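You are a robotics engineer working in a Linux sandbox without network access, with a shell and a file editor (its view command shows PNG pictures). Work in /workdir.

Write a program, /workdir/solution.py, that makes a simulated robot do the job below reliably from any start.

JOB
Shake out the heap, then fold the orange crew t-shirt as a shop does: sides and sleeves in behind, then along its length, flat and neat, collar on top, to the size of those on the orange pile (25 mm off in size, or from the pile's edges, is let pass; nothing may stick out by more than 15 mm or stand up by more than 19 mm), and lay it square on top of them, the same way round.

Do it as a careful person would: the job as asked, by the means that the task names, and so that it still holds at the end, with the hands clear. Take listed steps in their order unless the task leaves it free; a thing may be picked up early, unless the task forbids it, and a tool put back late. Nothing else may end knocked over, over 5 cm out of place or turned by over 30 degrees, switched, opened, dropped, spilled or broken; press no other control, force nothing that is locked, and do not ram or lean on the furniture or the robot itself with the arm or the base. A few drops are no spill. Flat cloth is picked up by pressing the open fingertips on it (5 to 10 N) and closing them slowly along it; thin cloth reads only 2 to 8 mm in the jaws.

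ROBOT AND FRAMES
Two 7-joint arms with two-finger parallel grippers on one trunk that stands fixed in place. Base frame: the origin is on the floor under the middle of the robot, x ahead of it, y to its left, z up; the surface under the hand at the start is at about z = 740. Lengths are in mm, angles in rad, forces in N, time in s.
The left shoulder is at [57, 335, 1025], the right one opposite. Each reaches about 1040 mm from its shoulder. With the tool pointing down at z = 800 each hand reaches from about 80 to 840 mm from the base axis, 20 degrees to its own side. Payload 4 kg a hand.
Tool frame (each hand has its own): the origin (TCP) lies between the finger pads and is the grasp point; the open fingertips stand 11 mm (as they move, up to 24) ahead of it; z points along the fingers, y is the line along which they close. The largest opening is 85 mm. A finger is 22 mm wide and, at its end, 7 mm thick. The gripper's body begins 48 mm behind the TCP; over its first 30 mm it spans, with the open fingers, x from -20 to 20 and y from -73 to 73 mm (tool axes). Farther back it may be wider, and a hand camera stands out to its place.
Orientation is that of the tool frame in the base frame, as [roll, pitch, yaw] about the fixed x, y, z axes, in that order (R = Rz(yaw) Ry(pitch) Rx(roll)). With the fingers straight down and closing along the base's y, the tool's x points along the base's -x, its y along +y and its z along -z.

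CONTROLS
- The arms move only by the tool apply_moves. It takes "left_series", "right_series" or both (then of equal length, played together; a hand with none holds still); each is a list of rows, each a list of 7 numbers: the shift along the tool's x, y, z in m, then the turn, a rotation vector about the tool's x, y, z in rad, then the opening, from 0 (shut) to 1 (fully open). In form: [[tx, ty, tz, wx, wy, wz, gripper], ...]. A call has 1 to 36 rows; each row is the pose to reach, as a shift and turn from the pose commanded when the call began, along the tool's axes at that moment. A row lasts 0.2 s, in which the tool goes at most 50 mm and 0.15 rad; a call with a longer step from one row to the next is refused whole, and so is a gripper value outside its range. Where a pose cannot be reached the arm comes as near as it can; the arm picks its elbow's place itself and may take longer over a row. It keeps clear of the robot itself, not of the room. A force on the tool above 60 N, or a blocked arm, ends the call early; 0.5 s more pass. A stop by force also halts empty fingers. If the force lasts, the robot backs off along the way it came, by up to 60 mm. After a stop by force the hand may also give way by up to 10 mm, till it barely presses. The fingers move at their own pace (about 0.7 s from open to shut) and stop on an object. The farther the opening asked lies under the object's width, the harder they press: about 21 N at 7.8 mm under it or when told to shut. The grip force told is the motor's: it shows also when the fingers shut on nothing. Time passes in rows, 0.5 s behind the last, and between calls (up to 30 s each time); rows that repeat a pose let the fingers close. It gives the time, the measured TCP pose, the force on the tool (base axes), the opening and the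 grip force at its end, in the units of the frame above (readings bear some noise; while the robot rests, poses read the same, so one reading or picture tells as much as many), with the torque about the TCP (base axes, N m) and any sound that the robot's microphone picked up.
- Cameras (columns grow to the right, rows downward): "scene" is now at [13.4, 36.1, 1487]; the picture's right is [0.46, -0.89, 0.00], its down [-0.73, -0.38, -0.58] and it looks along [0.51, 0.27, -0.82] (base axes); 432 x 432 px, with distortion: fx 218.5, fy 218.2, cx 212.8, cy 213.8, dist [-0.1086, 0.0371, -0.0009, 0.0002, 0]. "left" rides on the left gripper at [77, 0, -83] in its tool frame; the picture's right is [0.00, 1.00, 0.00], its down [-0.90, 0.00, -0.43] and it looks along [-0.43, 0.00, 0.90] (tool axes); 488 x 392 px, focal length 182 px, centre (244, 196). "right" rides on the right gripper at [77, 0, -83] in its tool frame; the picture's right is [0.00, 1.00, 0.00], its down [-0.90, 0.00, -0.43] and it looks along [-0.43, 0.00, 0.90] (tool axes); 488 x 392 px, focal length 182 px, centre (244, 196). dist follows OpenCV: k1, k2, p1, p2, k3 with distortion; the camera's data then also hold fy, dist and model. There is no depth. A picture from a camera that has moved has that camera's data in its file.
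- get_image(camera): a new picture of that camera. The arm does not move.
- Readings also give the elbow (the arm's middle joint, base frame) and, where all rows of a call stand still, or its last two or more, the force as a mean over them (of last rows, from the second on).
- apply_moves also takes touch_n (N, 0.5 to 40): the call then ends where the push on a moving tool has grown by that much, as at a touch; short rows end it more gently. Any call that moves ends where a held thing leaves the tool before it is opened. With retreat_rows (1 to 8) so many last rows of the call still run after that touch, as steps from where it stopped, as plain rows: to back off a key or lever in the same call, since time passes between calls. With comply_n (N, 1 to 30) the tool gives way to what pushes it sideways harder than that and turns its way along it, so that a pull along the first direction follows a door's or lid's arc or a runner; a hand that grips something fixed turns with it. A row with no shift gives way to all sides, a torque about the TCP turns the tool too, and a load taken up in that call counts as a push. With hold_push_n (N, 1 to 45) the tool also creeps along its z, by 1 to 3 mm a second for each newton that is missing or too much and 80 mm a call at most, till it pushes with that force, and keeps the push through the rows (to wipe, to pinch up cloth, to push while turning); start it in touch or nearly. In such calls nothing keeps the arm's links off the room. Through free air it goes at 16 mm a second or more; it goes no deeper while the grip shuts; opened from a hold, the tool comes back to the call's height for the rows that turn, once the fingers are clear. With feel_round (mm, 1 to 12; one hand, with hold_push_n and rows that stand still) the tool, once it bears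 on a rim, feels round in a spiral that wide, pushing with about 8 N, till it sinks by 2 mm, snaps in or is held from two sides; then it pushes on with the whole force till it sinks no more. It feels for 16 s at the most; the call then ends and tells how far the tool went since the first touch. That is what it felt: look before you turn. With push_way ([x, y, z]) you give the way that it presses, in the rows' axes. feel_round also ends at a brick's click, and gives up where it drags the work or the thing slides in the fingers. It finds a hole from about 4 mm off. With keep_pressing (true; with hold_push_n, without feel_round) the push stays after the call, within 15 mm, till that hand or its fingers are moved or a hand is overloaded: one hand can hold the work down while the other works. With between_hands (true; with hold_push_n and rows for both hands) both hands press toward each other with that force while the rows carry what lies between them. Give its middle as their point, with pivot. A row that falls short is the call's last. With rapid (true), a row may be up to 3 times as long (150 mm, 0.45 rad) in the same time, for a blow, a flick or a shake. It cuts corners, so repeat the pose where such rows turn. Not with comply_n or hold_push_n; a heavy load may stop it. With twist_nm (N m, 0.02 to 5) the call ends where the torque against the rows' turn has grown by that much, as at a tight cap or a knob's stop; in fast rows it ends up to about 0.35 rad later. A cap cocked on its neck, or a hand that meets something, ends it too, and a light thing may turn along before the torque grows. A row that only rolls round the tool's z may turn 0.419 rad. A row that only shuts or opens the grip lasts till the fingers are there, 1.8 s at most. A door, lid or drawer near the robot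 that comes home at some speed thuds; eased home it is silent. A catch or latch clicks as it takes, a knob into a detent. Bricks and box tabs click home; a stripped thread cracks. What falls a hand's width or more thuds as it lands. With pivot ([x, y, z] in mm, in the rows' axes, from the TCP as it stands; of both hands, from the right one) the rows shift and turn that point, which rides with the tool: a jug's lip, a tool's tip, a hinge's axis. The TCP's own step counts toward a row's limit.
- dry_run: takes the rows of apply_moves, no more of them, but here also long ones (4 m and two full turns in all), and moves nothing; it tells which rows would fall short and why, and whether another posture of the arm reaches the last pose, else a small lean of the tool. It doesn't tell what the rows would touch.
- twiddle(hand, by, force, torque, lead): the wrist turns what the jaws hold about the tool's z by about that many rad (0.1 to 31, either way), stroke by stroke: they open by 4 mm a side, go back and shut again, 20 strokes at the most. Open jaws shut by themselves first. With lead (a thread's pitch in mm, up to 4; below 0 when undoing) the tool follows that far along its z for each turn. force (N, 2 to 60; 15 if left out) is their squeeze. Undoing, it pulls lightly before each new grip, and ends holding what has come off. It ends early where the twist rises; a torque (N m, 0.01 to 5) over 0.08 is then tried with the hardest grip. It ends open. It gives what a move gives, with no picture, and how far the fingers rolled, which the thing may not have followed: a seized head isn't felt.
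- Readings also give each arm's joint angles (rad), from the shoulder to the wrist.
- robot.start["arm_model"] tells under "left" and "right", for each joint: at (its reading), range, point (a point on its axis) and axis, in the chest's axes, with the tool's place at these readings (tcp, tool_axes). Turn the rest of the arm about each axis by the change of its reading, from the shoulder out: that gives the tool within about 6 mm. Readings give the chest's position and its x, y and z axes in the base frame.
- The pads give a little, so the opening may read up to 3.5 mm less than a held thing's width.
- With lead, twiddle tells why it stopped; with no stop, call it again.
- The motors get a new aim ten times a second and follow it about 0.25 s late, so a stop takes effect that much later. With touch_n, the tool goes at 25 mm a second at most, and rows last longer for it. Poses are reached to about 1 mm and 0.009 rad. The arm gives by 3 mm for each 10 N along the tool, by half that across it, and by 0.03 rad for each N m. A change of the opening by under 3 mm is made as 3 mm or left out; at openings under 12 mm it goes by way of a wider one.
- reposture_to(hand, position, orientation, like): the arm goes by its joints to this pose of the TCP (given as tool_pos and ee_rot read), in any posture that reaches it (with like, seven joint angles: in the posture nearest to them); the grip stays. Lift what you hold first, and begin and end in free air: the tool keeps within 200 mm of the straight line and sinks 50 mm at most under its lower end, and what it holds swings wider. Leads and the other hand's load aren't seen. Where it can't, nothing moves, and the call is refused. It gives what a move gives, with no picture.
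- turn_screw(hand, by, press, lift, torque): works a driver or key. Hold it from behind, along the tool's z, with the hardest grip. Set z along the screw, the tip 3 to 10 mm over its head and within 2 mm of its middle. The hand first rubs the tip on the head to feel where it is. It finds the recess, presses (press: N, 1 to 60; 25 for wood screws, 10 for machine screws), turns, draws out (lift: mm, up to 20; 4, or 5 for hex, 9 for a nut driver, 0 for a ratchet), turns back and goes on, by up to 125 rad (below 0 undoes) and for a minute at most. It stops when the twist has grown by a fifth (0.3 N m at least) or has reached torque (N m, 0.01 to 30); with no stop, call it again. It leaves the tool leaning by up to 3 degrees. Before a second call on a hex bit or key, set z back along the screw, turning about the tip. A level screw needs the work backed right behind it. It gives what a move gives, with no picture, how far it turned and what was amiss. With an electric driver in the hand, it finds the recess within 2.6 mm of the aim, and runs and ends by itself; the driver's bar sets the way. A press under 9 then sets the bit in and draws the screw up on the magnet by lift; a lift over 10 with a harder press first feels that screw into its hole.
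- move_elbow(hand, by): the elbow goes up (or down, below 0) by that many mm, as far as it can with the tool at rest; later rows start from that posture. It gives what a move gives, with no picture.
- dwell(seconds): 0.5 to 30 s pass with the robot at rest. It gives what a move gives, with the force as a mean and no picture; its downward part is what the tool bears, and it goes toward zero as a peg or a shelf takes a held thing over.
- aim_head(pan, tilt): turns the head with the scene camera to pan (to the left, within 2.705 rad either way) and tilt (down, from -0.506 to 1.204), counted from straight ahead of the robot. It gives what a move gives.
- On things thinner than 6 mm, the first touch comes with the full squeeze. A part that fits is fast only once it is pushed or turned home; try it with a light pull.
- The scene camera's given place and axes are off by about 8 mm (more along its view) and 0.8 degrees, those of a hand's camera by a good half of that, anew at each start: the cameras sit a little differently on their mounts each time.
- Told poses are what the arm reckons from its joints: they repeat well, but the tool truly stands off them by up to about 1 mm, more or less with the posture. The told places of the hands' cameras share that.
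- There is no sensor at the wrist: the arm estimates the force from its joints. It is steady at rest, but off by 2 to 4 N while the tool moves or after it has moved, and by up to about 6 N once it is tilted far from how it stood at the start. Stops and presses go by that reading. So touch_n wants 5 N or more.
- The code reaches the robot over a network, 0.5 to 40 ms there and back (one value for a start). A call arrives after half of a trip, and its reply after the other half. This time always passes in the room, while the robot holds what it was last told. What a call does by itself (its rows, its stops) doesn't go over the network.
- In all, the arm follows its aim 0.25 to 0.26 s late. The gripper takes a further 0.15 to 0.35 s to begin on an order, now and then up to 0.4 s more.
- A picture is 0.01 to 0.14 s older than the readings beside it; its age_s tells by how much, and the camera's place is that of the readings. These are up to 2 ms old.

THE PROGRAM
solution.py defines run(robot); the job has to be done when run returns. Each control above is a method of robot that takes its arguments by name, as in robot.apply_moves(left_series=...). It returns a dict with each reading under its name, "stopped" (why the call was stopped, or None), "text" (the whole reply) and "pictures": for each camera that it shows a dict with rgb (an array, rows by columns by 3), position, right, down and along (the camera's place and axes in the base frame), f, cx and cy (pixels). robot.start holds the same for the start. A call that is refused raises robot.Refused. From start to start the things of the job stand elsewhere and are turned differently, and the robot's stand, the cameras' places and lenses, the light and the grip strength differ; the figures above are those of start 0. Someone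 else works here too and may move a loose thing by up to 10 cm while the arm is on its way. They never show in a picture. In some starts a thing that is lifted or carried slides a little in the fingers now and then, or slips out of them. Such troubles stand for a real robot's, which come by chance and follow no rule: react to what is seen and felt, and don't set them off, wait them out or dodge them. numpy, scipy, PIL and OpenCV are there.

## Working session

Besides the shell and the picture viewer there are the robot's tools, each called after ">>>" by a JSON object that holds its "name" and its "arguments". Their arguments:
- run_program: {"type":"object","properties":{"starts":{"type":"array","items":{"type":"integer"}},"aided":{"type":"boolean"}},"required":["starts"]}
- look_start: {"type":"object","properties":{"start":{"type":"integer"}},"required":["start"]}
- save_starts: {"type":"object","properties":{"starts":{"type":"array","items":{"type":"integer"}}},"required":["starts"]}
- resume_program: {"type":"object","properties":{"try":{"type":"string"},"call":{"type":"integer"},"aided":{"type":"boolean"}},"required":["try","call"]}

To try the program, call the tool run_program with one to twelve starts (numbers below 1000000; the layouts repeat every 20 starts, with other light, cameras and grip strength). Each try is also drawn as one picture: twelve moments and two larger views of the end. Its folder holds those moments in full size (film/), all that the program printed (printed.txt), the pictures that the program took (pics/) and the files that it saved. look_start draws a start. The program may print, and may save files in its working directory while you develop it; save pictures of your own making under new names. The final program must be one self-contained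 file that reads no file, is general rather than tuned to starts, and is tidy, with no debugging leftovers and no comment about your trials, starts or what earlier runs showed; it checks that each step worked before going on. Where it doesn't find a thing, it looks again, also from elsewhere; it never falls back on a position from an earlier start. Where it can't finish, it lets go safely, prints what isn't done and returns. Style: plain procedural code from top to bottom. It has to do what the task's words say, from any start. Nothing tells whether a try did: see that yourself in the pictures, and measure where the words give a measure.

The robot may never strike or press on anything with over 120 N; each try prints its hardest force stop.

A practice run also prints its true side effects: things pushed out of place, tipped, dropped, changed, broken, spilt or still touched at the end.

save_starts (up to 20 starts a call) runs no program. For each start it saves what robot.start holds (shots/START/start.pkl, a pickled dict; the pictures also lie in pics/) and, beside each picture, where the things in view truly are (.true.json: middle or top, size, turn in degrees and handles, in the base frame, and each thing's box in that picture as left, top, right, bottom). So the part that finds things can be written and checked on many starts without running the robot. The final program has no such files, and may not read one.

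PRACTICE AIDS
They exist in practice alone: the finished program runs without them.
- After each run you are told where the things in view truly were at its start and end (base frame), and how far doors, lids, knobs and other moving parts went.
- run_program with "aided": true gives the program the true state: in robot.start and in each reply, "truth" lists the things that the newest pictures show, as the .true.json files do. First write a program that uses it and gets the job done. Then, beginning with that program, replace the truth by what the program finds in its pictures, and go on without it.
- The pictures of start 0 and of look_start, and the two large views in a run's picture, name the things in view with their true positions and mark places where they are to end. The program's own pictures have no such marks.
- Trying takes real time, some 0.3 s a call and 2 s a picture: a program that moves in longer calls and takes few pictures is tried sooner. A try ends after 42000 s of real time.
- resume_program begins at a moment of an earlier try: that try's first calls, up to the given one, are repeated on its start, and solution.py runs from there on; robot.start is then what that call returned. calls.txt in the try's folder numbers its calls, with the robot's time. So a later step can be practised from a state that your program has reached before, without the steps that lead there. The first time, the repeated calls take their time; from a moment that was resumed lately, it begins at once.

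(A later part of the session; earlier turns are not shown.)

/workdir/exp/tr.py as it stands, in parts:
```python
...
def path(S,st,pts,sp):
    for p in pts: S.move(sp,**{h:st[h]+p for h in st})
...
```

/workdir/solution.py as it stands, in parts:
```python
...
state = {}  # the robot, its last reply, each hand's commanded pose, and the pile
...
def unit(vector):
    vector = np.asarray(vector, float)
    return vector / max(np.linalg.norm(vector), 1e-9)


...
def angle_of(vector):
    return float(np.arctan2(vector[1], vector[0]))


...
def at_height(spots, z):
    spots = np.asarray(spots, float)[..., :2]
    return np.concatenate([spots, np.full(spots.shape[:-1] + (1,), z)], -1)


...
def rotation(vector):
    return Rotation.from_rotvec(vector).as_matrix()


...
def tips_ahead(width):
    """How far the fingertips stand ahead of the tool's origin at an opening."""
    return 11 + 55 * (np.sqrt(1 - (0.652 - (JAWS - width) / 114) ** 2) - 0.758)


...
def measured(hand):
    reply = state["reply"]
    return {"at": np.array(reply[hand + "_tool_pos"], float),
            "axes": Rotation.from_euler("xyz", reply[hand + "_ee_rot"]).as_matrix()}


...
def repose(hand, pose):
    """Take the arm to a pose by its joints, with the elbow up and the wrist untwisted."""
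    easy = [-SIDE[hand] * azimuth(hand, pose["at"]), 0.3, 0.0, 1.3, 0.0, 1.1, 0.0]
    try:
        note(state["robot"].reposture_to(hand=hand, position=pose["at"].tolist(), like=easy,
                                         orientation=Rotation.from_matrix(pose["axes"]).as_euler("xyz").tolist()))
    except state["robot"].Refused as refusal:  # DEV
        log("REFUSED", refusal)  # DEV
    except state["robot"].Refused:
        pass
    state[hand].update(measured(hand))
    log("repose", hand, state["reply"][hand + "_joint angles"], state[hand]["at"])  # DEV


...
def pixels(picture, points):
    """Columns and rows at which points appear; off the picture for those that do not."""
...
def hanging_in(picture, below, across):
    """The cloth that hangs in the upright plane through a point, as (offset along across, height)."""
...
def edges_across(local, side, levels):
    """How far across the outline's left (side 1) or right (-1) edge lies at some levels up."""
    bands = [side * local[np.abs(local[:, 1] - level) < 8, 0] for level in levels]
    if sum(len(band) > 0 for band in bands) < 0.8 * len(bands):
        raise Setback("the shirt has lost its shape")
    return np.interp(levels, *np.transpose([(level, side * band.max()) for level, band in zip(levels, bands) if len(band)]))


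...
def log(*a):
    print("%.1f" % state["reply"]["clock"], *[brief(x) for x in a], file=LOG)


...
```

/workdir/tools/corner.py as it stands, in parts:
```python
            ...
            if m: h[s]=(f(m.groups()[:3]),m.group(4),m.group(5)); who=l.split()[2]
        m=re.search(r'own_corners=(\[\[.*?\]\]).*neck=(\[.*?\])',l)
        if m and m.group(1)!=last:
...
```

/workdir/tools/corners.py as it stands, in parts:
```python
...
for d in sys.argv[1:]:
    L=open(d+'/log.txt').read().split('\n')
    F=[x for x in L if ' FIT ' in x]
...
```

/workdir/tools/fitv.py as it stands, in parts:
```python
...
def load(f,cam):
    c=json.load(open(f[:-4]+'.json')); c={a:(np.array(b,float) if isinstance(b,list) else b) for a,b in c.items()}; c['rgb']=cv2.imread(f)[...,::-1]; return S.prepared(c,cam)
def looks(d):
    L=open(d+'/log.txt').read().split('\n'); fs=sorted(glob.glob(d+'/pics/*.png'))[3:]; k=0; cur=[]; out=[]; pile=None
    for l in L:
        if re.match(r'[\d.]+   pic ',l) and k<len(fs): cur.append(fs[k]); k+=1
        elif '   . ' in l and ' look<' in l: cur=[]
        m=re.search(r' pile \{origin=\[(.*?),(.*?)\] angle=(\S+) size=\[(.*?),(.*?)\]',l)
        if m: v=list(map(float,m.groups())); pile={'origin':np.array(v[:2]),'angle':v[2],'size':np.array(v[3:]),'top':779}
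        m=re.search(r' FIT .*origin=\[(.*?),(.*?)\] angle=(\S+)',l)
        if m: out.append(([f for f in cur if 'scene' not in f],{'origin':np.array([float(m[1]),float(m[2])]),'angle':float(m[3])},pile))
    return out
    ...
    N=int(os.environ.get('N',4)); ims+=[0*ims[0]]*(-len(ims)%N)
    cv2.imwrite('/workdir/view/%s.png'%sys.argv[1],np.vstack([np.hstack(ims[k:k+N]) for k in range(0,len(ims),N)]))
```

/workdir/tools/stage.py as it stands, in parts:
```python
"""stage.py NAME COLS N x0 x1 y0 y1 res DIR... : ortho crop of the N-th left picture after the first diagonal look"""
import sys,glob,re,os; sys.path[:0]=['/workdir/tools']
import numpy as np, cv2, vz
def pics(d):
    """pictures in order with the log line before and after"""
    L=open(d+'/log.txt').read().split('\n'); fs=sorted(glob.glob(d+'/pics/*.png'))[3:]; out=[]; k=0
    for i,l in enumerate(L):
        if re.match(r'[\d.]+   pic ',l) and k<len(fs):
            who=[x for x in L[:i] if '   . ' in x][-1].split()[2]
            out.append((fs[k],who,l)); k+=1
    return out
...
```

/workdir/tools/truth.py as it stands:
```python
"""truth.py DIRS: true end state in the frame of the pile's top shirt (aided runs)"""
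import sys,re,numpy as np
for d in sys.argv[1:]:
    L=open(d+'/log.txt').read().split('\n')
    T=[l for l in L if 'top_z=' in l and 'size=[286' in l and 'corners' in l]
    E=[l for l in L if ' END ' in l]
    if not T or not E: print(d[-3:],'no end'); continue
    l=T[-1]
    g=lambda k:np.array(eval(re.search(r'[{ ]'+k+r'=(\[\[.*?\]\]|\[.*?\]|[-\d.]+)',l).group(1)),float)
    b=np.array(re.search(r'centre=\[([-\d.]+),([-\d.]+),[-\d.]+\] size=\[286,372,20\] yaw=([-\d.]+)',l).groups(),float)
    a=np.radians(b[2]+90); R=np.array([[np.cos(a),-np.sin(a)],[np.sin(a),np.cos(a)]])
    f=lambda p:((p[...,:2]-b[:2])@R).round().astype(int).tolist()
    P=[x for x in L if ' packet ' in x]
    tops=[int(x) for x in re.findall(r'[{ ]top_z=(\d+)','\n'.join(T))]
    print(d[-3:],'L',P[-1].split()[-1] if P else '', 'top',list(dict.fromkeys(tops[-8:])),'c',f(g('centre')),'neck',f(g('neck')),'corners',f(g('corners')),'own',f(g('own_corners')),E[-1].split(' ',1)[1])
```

View /workdir/view/hg.png

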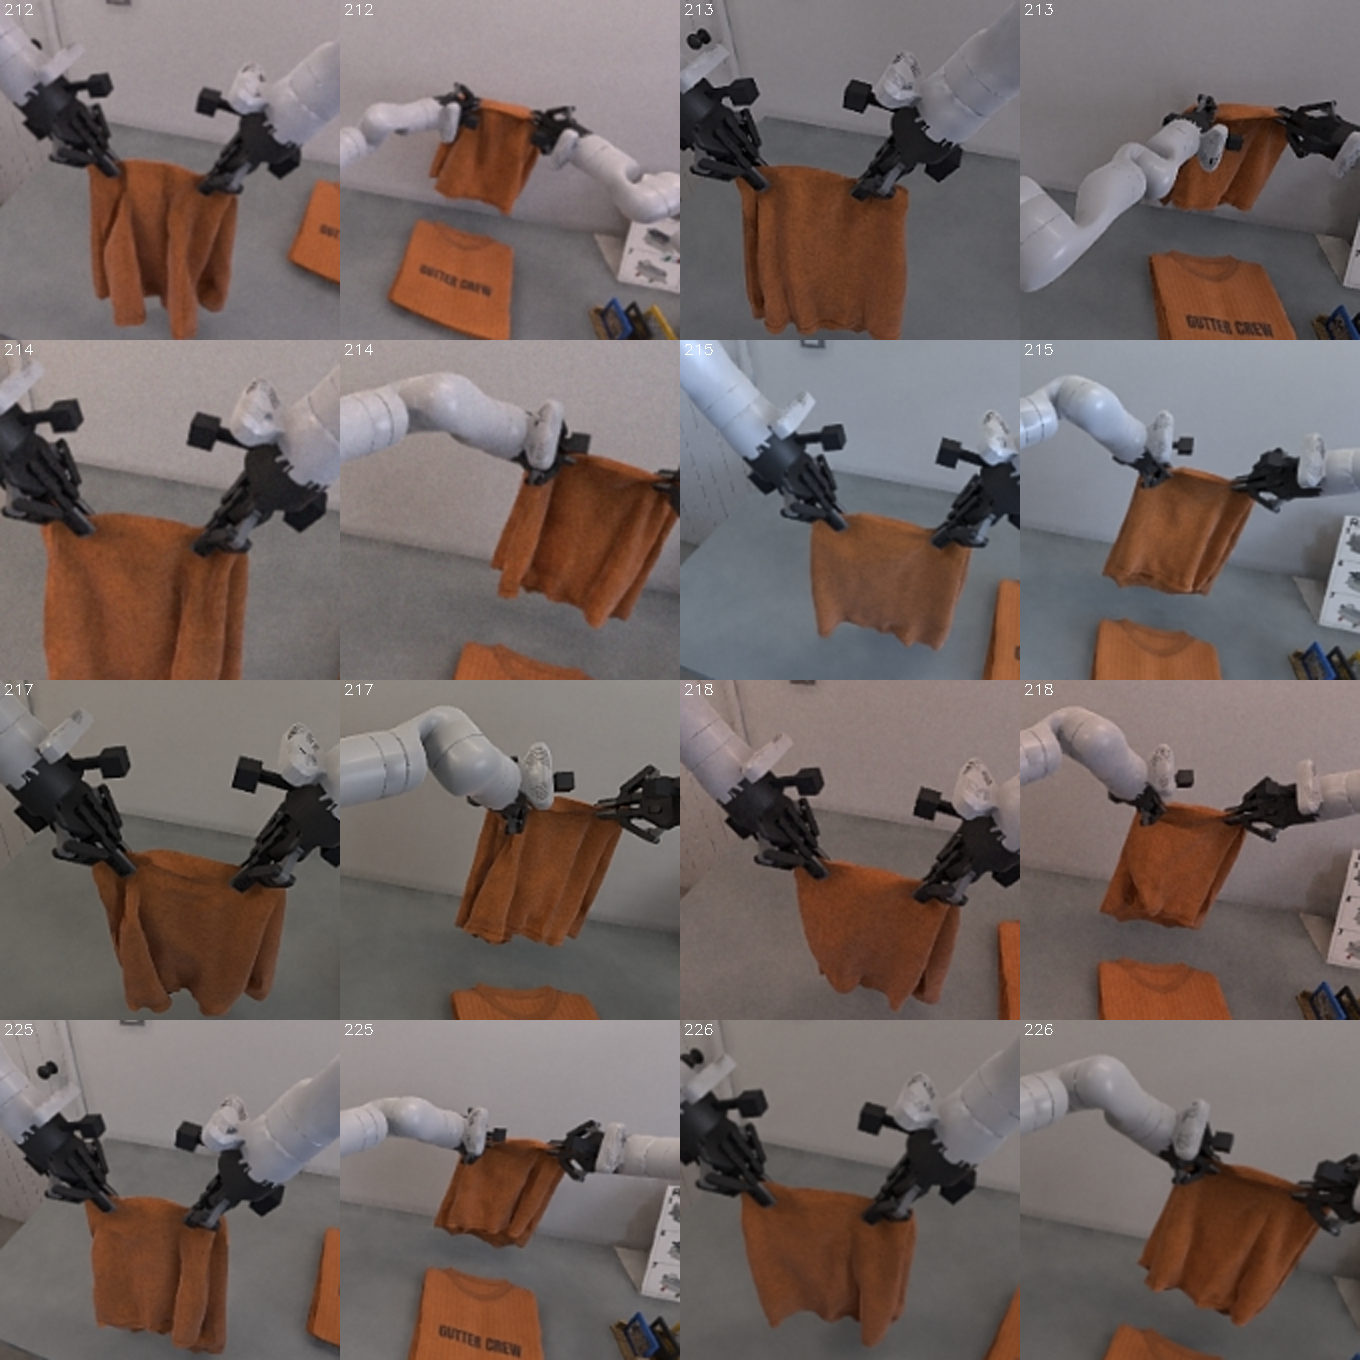

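```bash
cd /workdir; python3 tools/corners.py runs/018_start??? 2>&1 | cut -c1-200; cat > tools/hang.py <<'E'
"""hang.py NAME DIRS: the hanging packet in the plane of the hands; skew and length against the true end state"""
import sys,re,glob,json,os,cv2,numpy as np
ds=[os.path.abspath(d) for d in sys.argv[2:]]; os.chdir('/tmp/w1'); sys.path[:0]=['/workdir','/workdir/tools']
import solution as S, fitv
from stage import pics
from scipy.spatial.transform import Rotation as R
ims=[]
for d in ds:
    P=pics(d); sc=[(f,w,l) for f,w,l in P if 'scene' in f]; arms=json.load(open(d+'/arms.json')); L=open(d+'/log.txt').read()
    if ' END ' not in L: continue
    v=list(map(float,re.findall(r' pile \{origin=\[(.*?),(.*?)\] angle=(\S+) size=\[(.*?),(.*?)\]',L)[-1])); S.state['pile']={'origin':np.array(v[:2]),'angle':v[2],'size':np.array(v[3:]),'top':779}
    ch=np.array(eval(re.search(r' head (\[.*?\])',L)[1]),float); out=d[-3:]; row=[]
    for k,(f,w,l) in enumerate(sc):
        if not re.match('lift_onto_pile|hang_straight',w): continue
        p=fitv.load(f,'scene'); p['position']=p['position']+8*ch[:3]
        for a in ('right','down','along'): p[a]=S.rotation(0.012*ch[3:])@p[a]
        tips=[np.array(arms[k][h+'_tool_pos'])+S.tips_ahead(5)*R.from_euler('xyz',arms[k][h+'_ee_rot']).as_matrix()[:,2] for h in S.HANDS]
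        mid=(tips[0]+tips[1])/2; ac=S.unit((tips[0]-tips[1])[:2])
        try: o=S.hanging_in(p,mid,ac)['outline']
        except Exception as e: print(e); continue
        lv=mid[2]-np.arange(60,281,20.); e=[S.edges_across(o,s,lv) for s in (-1,1)]; m=(e[0]+e[1])/2
        fit=np.polyfit(mid[2]-lv,m,1); t=''
        if 'neck=' in l:
            nk=np.array(eval(re.search(r'neck=(\[.*?\])',l)[1]),float)-mid; t='neck %d depth %d down %d'%(nk[:2]@ac,nk[:2]@[ac[1],-ac[0]],-nk[2])
        out+=' | view %.2f mid@0 %3d @300 %3d w %d len %d %s'%(S.angle_of(mid[:2]-p['position'][:2])-S.angle_of(ac)+np.pi/2,fit[1],np.polyval(fit,300),(e[1]-e[0])[-4:].mean(),mid[2]-o[:,1].min(),t)
        G=np.stack(np.meshgrid(np.arange(200,-200,-1.6),np.arange(40,-440,-1.6)),-1); pts=mid+G[...,:1]*S.at_height(ac,0)+G[...,1:]*S.UP
        im=cv2.remap(np.ascontiguousarray(p['rgb'][...,::-1]),*S.pixels(p,pts),cv2.INTER_CUBIC); im[::4,125]=(255,0,0); cv2.putText(im,d[-3:],(3,14),0,.5,(255,255,255)); row.append(im)
    print(out); ims.append(np.vstack(row[:1]+row[-1:]))
N=int(os.environ.get('N',5)); ims+=[0*ims[0]]*(-len(ims)%N)
cv2.imwrite('/workdir/view/%s.png'%sys.argv[1],np.vstack([np.hstack(ims[k:k+N]) for k in range(0,len(ims),N)]))
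E
python3 tools/hang.py hg runs/018_start???;  python3 tools/truth.py runs/018_start??? | cut -c1-130
```

```text
018 212 (637,13|640,-9) (631,11|637,12) (133,3|120,-9) (96,7|82,-5) (0,39|46,-14) H(-29,50|-71,-75) H(28,42|62,-91) E(16,53|92,-99)
018 213 (616,-25|618,-3) (618,1|616,17) (138,13|130,14) (127,18|120,18) (84,-8|90,28) H(-36,-18|-32,-111) H(62,4|67,-80) E(60,24|86,-85)
018 214 (649,38|637,30) (645,31|635,29) (128,41|106,34) (23,62|42,29) H(-52,135|-34,-32) H(38,126|44,-36) E(19,155|27,-31)
018 215 (627,-38|648,-43) (630,-11|635,-20) (101,-21|109,-37) (84,-22|93,-39) (41,-30|67,-50) H(-59,7|-82,-122) H(35,12|35,-94) E(68,9|90,-124)
018 216 (618,-24|641,-33) (621,-6|639,-6) (131,-3|151,-4) (99,2|123,5) (57,-27|118,6) H(-75,38|-108,-102) H(21,28|26,-79) E(73,48|135,-77)
018 217 (638,-33|625,-5) (636,0|613,2) (116,-15|108,-3) (22,-24|48,-2) H(-62,55|-52,-37) H(39,44|40,-48) E(5,58|32,-46)
018 218 (540,-50|622,-66) (537,-43|620,-35) (295,-18|128,-39) (279,-37|111,-47) (272,-32|76,-49) H(-98,-18|-98,-51) E(45,-23|68,-63) E(209,-29|123,-67)
018 225 (619,-38|634,-27) (626,6|634,-4) (116,-5|127,-6) (88,0|99,-3) (53,-10|87,0) (-33,52|-37,-64) E(55,49|54,-58) E(49,62|108,-67)
018 226 (638,14|649,-22) (636,3|649,2) (132,19|114,0) (92,21|74,3) (21,23|68,3) H(-57,79|-80,-58) H(29,64|57,-55) E(35,91|50,-54)
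018 227 (629,-22|641,-25) (629,1|640,3) (109,0|105,-12) (77,4|73,-7) (64,4|61,-7) (-2,1|35,-17) H(-30,6|-50,-68) H(29,1|63,-59) E(17,7|34,-68) H(-83,89|-65,12)
212 | view 0.35 mid@0  29 @300  16 w 255 len 508 neck 16 depth 3 down 330 | view -0.11 mid@0  10 @300   0 w 192 len 322 neck 13 depth 65 down 308
213 | view 0.44 mid@0  29 @300  15 w 276 len 450 neck 16 depth -2 down 330 | view -0.46 mid@0  56 @300   7 w 104 len 285 neck 20 depth 80 down 308
214 | view 0.38 mid@0  35 @300  21 w 280 len 488 neck -13 depth 7 down 325 | view -0.14 mid@0   1 @300   3 w 230 len 320 neck -8 depth 46 down 319
215 | view 0.19 mid@0 170 @300  46 w 118 len 265 neck 36 depth 89 down 335 | view -0.27 mid@0  23 @300  14 w 244 len 321 neck 28 depth 10 down 343
216 | view 0.28 mid@0   4 @300   2 w 228 len 315 neck 15 depth 98 down 338 | view -0.22 mid@0   5 @300  -3 w 254 len 339 neck 2 depth 11 down 344
217 | view 0.24 mid@0  28 @300  12 w 174 len 311 neck 8 depth 95 down 302 | view -0.49 mid@0  -6 @300  -5 w 257 len 337 neck 13 depth 21 down 312
218 | view 0.30 mid@0  20 @300   9 w 160 len 310 neck 9 depth 81 down 341 | view -0.37 mid@0  19 @300  11 w 245 len 305 neck 12 depth 30 down 344
225 | view 0.51 mid@0  35 @300  22 w 265 len 417 neck 4 depth -6 down 352 | view -0.21 mid@0  35 @300  17 w 224 len 302 neck 11 depth 59 down 343
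226 | view 0.38 mid@0  14 @300   3 w 200 len 292 neck 2 depth 103 down 313 | view -0.11 mid@0  10 @300   4 w 235 len 328 neck 11 depth 22 down 323
227 | view 0.45 mid@0  38 @300  27 w 256 len 481 neck 26 depth 7 down 320 | view -0.43 mid@0  20 @300  18 w 218 len 316 neck 16 depth 46 down 316
212 L 344 top [828, 820, 819] c [-8, 9] neck [171, 26] corners [[-161, -115], [165, -107], [138, 168], [-157, 119]] own [[156, 82]
213 L 335 top [824, 819, 817] c [-8, 13] neck [178, 49] corners [[-165, 126], [-160, -128], [185, -95], [148, 171]] own [[117, 76]
214 L 339 top [824, 815] c [-20, -1] neck [153, -38] corners [[-180, -120], [146, -154], [139, 120], [-177, 114]] own [[133, 116],
215 L 346 top [820, 816, 815] c [-12, 14] neck [183, 45] corners [[-188, 119], [-167, -117], [175, -109], [160, 163]] own [[115, 5
216 L 345 top [820, 818, 840] c [-10, 1] neck [185, 4] corners [[-169, -108], [149, -150], [159, 140], [-133, 131]] own [[114, 53]
217 L 340 top [824, 816, 813] c [-13, 5] neck [163, 15] corners [[-155, 128], [-163, -118], [163, -121], [150, 133]] own [[157, 72
218 L 338 top [823, 817, 816] c [-15, 1] neck [191, 6] corners [[-176, 113], [-172, -111], [174, -128], [168, 135]] own [[-19, -23
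219 no end
222 no end
225 L 325 top [826, 815] c [7, 4] neck [195, 13] corners [[-170, -114], [198, -133], [176, 153], [-157, 111]] own [[145, 74], [86,
226 L 340 top [825, 817, 816] c [-28, 8] neck [158, 7] corners [[-176, -120], [148, -109], [121, 156], [-192, 115]] own [[126, 101
227 L 325 top [826, 820, 860] c [-25, -8] neck [80, -64] corners [[-151, 124], [-163, -113], [149, -99], [153, 111]] own [[165, 25
```

View /workdir/view/hg.png

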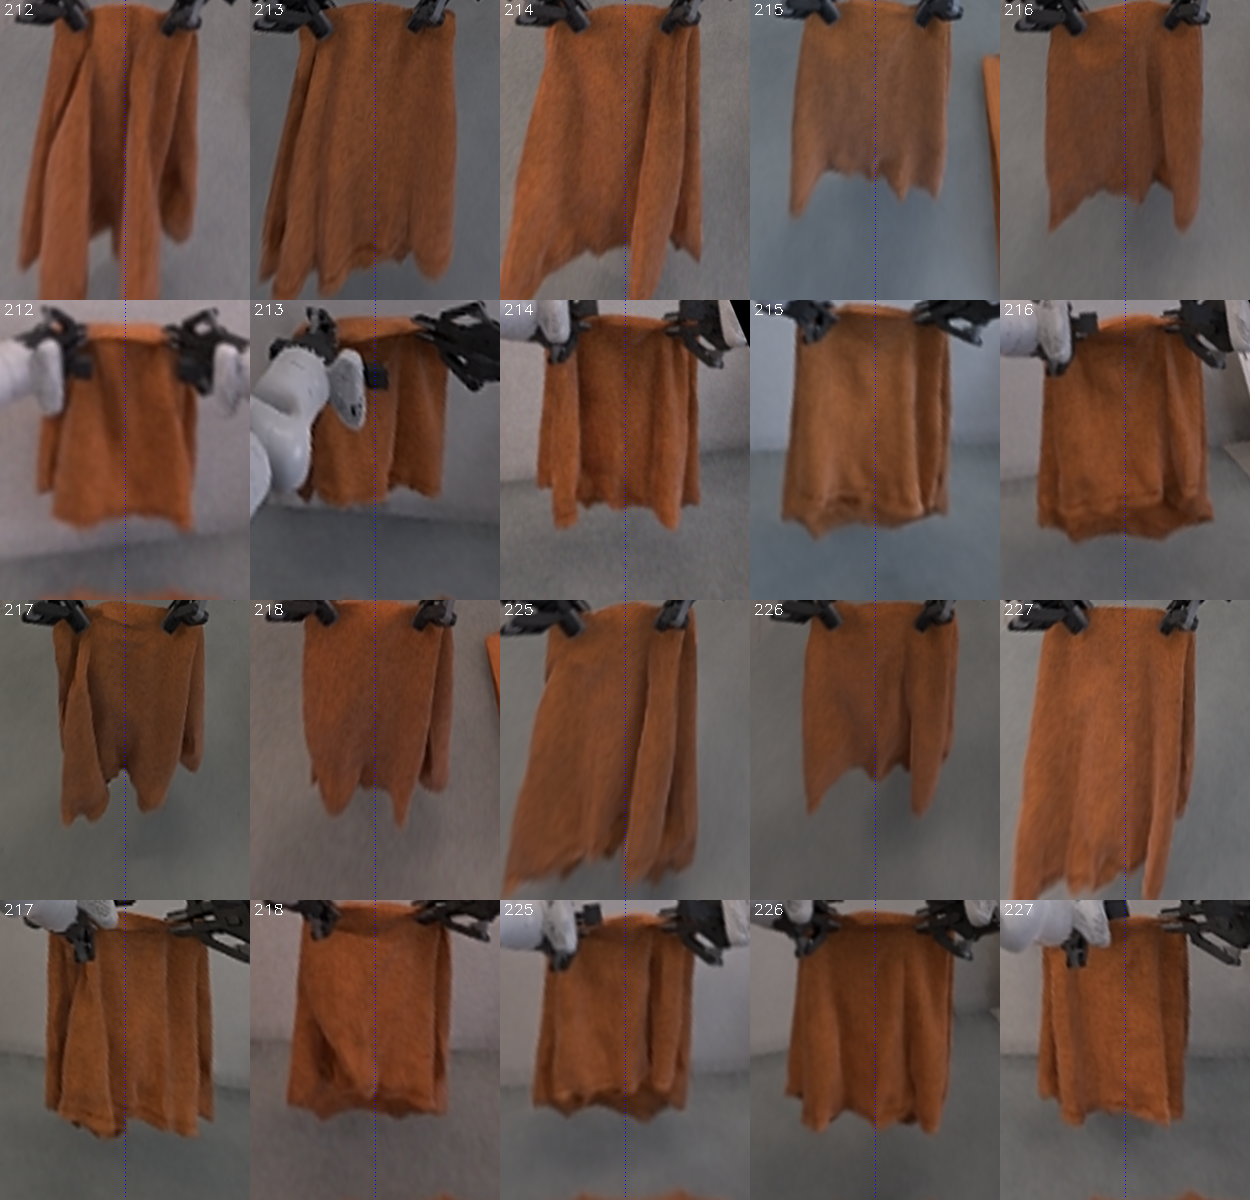

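```bash
cd /workdir && wc -l src/*.py && cat src/a_head.py src/b_motion.py
```

```text
  136 src/a_head.py
  129 src/b_motion.py
  200 src/c_vision.py
  140 src/d_fit.py
  259 src/e_steps.py
  275 src/f_fold.py
  108 src/g_run.py
   77 src/z_dev.py
 1324 total
"""Shake out the heaped t-shirt, fold it as a shop does and lay it on the pile."""

import re

import cv2
import numpy as np
from scipy.ndimage import gaussian_filter1d
from scipy.spatial import cKDTree
from scipy.spatial.transform import Rotation

HANDS = ("left", "right")
OTHER = {"left": "right", "right": "left"}
SIDE = {"left": 1.0, "right": -1.0}
SHOULDER = {"left": np.array([57.0, 335.0, 1025.0]), "right": np.array([57.0, -335.0, 1025.0])}
HAND_LENGTH = 310.0  # from the wrist to the tool's origin
CAMERA_ON_HAND = np.array([77.0, 0.0, -83.0])
JAWS = 85.0
TABLE = 740.0
TABLE_EDGE = 245.0
UP = np.array([0.0, 0.0, 1.0])

state = {}  # the robot, its last reply, each hand's commanded pose, and the pile


class Setback(Exception):
    """A step did not work, so that the shirt has to be looked at afresh."""


class DeadEnd(Exception):
    """The job cannot be finished."""


# ---------------------------------------------------------------- geometry

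def unit(vector):
    vector = np.asarray(vector, float)
    return vector / max(np.linalg.norm(vector), 1e-9)


def heading(angle):
    return np.array([np.cos(angle), np.sin(angle)])


def angle_of(vector):
    return float(np.arctan2(vector[1], vector[0]))


def wrapped(angle):
    return (angle + np.pi) % (2 * np.pi) - np.pi


def distance(a, b):
    return float(np.linalg.norm(np.subtract(a, b)))


def at_height(spots, z):
    spots = np.asarray(spots, float)[..., :2]
    return np.concatenate([spots, np.full(spots.shape[:-1] + (1,), z)], -1)


def turned(points, angle):
    c, s = np.cos(angle), np.sin(angle)
    return np.asarray(points, float) @ np.array([[c, s], [-s, c]])


def placed(frame, points):
    """Table places of points given in a flat frame."""
    return turned(points, frame["angle"]) + frame["origin"]


def mirrored(point, line):
    along = unit(line[1] - line[0])
    return 2 * (line[0] + (point - line[0]) @ along * along) - point


def unplaced(frame, points):
    return turned(np.asarray(points, float) - frame["origin"], -frame["angle"])


def rotation(vector):
    return Rotation.from_rotvec(vector).as_matrix()


def turn_between(first, second):
    return Rotation.from_matrix(first.T @ second).as_rotvec()


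def azimuth(hand, point):
    return angle_of(np.asarray(point[:2]) - SHOULDER[hand][:2])


def pointing(yaw, lean=0.0, toward=None):
    """Fingers down with the tool's x at yaw, then leant toward a bearing (by default the yaw)."""
    toward = yaw if toward is None else toward
    upright = rotation(yaw * UP) @ np.diag([1.0, -1.0, -1.0])
    return rotation(lean * np.array([np.sin(toward), -np.cos(toward), 0.0])) @ upright


def tilt_and_yaw(axes):
    """An orientation as the turn that leans it from upright, and its yaw."""
    tilt = unit(np.cross(axes[:, 2], UP)) * np.arccos(np.clip(-axes[2, 2], -1, 1))
    return tilt, angle_of((rotation(-tilt) @ axes)[:, 0])


def wrist_span(hand, point, axes):
    return distance(point - HAND_LENGTH * axes[:, 2], SHOULDER[hand])


def in_air(hand, point, yaw=None):
    """A pose in free air, leaning away from the shoulder as far as the reach asks."""
    point, away = np.asarray(point, float), azimuth(hand, point)
    choices = [pointing(away if yaw is None else yaw, lean, away) for lean in np.arange(0, 1.56, 0.03)]
    return {"at": point, "axes": min(choices, key=lambda axes: max(wrist_span(hand, point, axes), 630.0))}


def tips_ahead(width):
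    """How far the fingertips stand ahead of the tool's origin at an opening."""
    return 11 + 55 * (np.sqrt(1 - (0.652 - (JAWS - width) / 114) ** 2) - 0.758)


def table_axes(hand, spot, yaw=None, least=0.0):
    """An orientation with both fingertips level that reaches the spot, its yaw near the one asked."""
    away = azimuth(hand, spot)
    off = 0.0 if yaw is None else wrapped(2 * (yaw - away)) / 2
    choices = [pointing(away + share * off, lean) for share in np.linspace(1, 0, 11) for lean in np.arange(least, 1.07, 0.02)]
    return min(choices, key=lambda axes: max(wrist_span(hand, tips_on(spot, TABLE, axes)["at"], axes), 712.0))


def within_reach(hand, spots, reach=975.0):
    spots = np.asarray(spots)
    return (np.linalg.norm(spots - SHOULDER[hand][:2], axis=-1) < reach) & (spots[..., 0] > TABLE_EDGE + 5)


def tips_on(spot, z, axes, width=5.0):
    """The pose in which the lowest edge of the fingertips is at height z over the spot."""
    return {"at": at_height(spot, z + 11 * abs(axes[2, 0])) - tips_ahead(width) * axes[:, 2], "axes": axes}


# ---------------------------------------------------------------- motion

def measured(hand):
    reply = state["reply"]
    return {"at": np.array(reply[hand + "_tool_pos"], float),
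            "axes": Rotation.from_euler("xyz", reply[hand + "_ee_rot"]).as_matrix()}


def lag(hand, pose):
    """How far the hand is from a pose, in mm; a radian counts as 150 mm."""
    now = measured(hand)
    return max(distance(now["at"], pose["at"]), 150 * np.linalg.norm(turn_between(now["axes"], pose["axes"])))


def note(reply):
    """Keep a reply; a hand that is not where it was sent goes on from where it is."""
    state["reply"] = reply
    for hand in HANDS:
        if lag(hand, state[hand]) > 8:
            state[hand].update(measured(hand))


def waypoints(legs, speed):
    """Cut legs into rows. A leg names, for either hand, a new place, axes or opening."""
    hands = [hand for hand in HANDS if any(hand in leg for leg in legs)]
    rows = {hand: [dict(state[hand])] for hand in hands}
    for leg in legs:
        starts = {hand: rows[hand][-1] for hand in hands}
        ends = {hand: {**starts[hand], **leg.get(hand, {})} for hand in hands}
        turns = {hand: turn_between(starts[hand]["axes"], ends[hand]["axes"]) for hand in hands}
        way = max(distance(starts[hand]["at"], ends[hand]["at"]) for hand in hands)
        turn = max(np.linalg.norm(turns[hand]) for hand in hands)
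        count = int(np.ceil(max(leg.get("rows", 1), way / (0.2 * leg.get("speed", speed)), turn / 0.3)))
        for hand in hands:
            start, end = starts[hand], ends[hand]
            rows[hand] += [{"at": start["at"] + share * (end["at"] - start["at"]),
                            "axes": start["axes"] @ rotation(share * turns[hand]),
                            "open": start["open"] + share * (end["open"] - start["open"])}
                           for share in np.arange(1, count + 1) / count]
    return {hand: rows[hand][1:] for hand in hands}


def send(rows, **options):
    """Send one call's rows; gives the reason why it was stopped, if it was."""
    series = {}
    for hand, poses in rows.items():
        at, axes = state[hand]["at"], state[hand]["axes"]
        series[hand + "_series"] = [[*(axes.T @ (pose["at"] - at) / 1000).tolist(),
                                     *turn_between(axes, pose["axes"]).tolist(),
                                     float(np.clip(pose["open"] / JAWS, 0, 1))] for pose in poses]
    try:
        reply = state["robot"].apply_moves(**series, **options)
    except state["robot"].Refused as refusal:
        log("REFUSED", refusal)  # DEV
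        raise Setback("a move was refused: %s" % refusal) from None
    for hand, poses in rows.items():
        state[hand] = dict(poses[-1])
    note(reply)
    trace(rows, reply)  # DEV
    if reply["stopped"] or not options.get("rapid"):
        for hand in rows:
            state[hand].update(measured(hand))
    return reply["stopped"]


def play(rows):
    """Run one call's rows. Where some of the cloth leaves the fingers but they still hold, go on."""
    keeping = [hand for hand in HANDS if holds(hand) and (hand not in rows or rows[hand][-1]["open"] == 0)]
    for _ in range(3):
        stopped = send(rows, rapid=True)
        if not stopped:
            return
        row = re.search(r"row (\d+).*left the tool", stopped)
        if not row or not all(holds(hand) for hand in keeping):
            break
        legs = [dict(zip(rows, poses)) for poses in zip(*rows.values())]
        rows = waypoints(legs[min(int(row[1]), len(legs)) - 1:], 650.0)
    raise Setback("a move was stopped: %s" % stopped)


def move(*legs, speed=450.0):
    """Run legs in calls of a few seconds each, and make sure that the hands arrive."""
    rows = waypoints(legs, speed)
    count = len(next(iter(rows.values())))
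    for part in np.array_split(np.arange(count), int(np.ceil(count / 15))):
        play({hand: [poses[row] for row in part] for hand, poses in rows.items()})
        goals = {hand: poses[part[-1]] for hand, poses in rows.items()}
        if max(lag(hand, goals[hand]) for hand in goals) > 10:
            play({hand: poses[:36] for hand, poses in waypoints([goals, {}], 250.0).items()})
        if max(lag(hand, goals[hand]) for hand in goals) > 40:
            raise Setback("a hand could not get to its place")


def repose(hand, pose):
    """Take the arm to a pose by its joints, with the elbow up and the wrist untwisted."""
    easy = [-SIDE[hand] * azimuth(hand, pose["at"]), 0.3, 0.0, 1.3, 0.0, 1.1, 0.0]
    try:
        note(state["robot"].reposture_to(hand=hand, position=pose["at"].tolist(), like=easy,
                                         orientation=Rotation.from_matrix(pose["axes"]).as_euler("xyz").tolist()))
    except state["robot"].Refused as refusal:  # DEV
        log("REFUSED", refusal)  # DEV
    except state["robot"].Refused:
        pass
    state[hand].update(measured(hand))
    log("repose", hand, state["reply"][hand + "_joint angles"], state[hand]["at"])  # DEV


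def untwist(hand):
    """Bring back an arm that has wound itself toward the end of a joint's range."""
    joints = state["reply"][hand + "_joint angles"]
    if abs(joints[2]) > 1.3 or abs(joints[4]) > 1.7:
        repose(hand, state[hand])


def shifted(hands, shift):
    return {hand: {"at": state[hand]["at"] + shift} for hand in hands}


def holds(hand):
    return state[hand]["open"] == 0 and state["reply"][hand + "_gripper_width"] > 1.0


def carry(hands, *legs, speed=450.0):
    """Move, and make sure that these hands still hold the cloth."""
    move(*legs, speed=speed)
    if not all(holds(hand) for hand in hands):
        raise Setback("the cloth slipped from the fingers")
```

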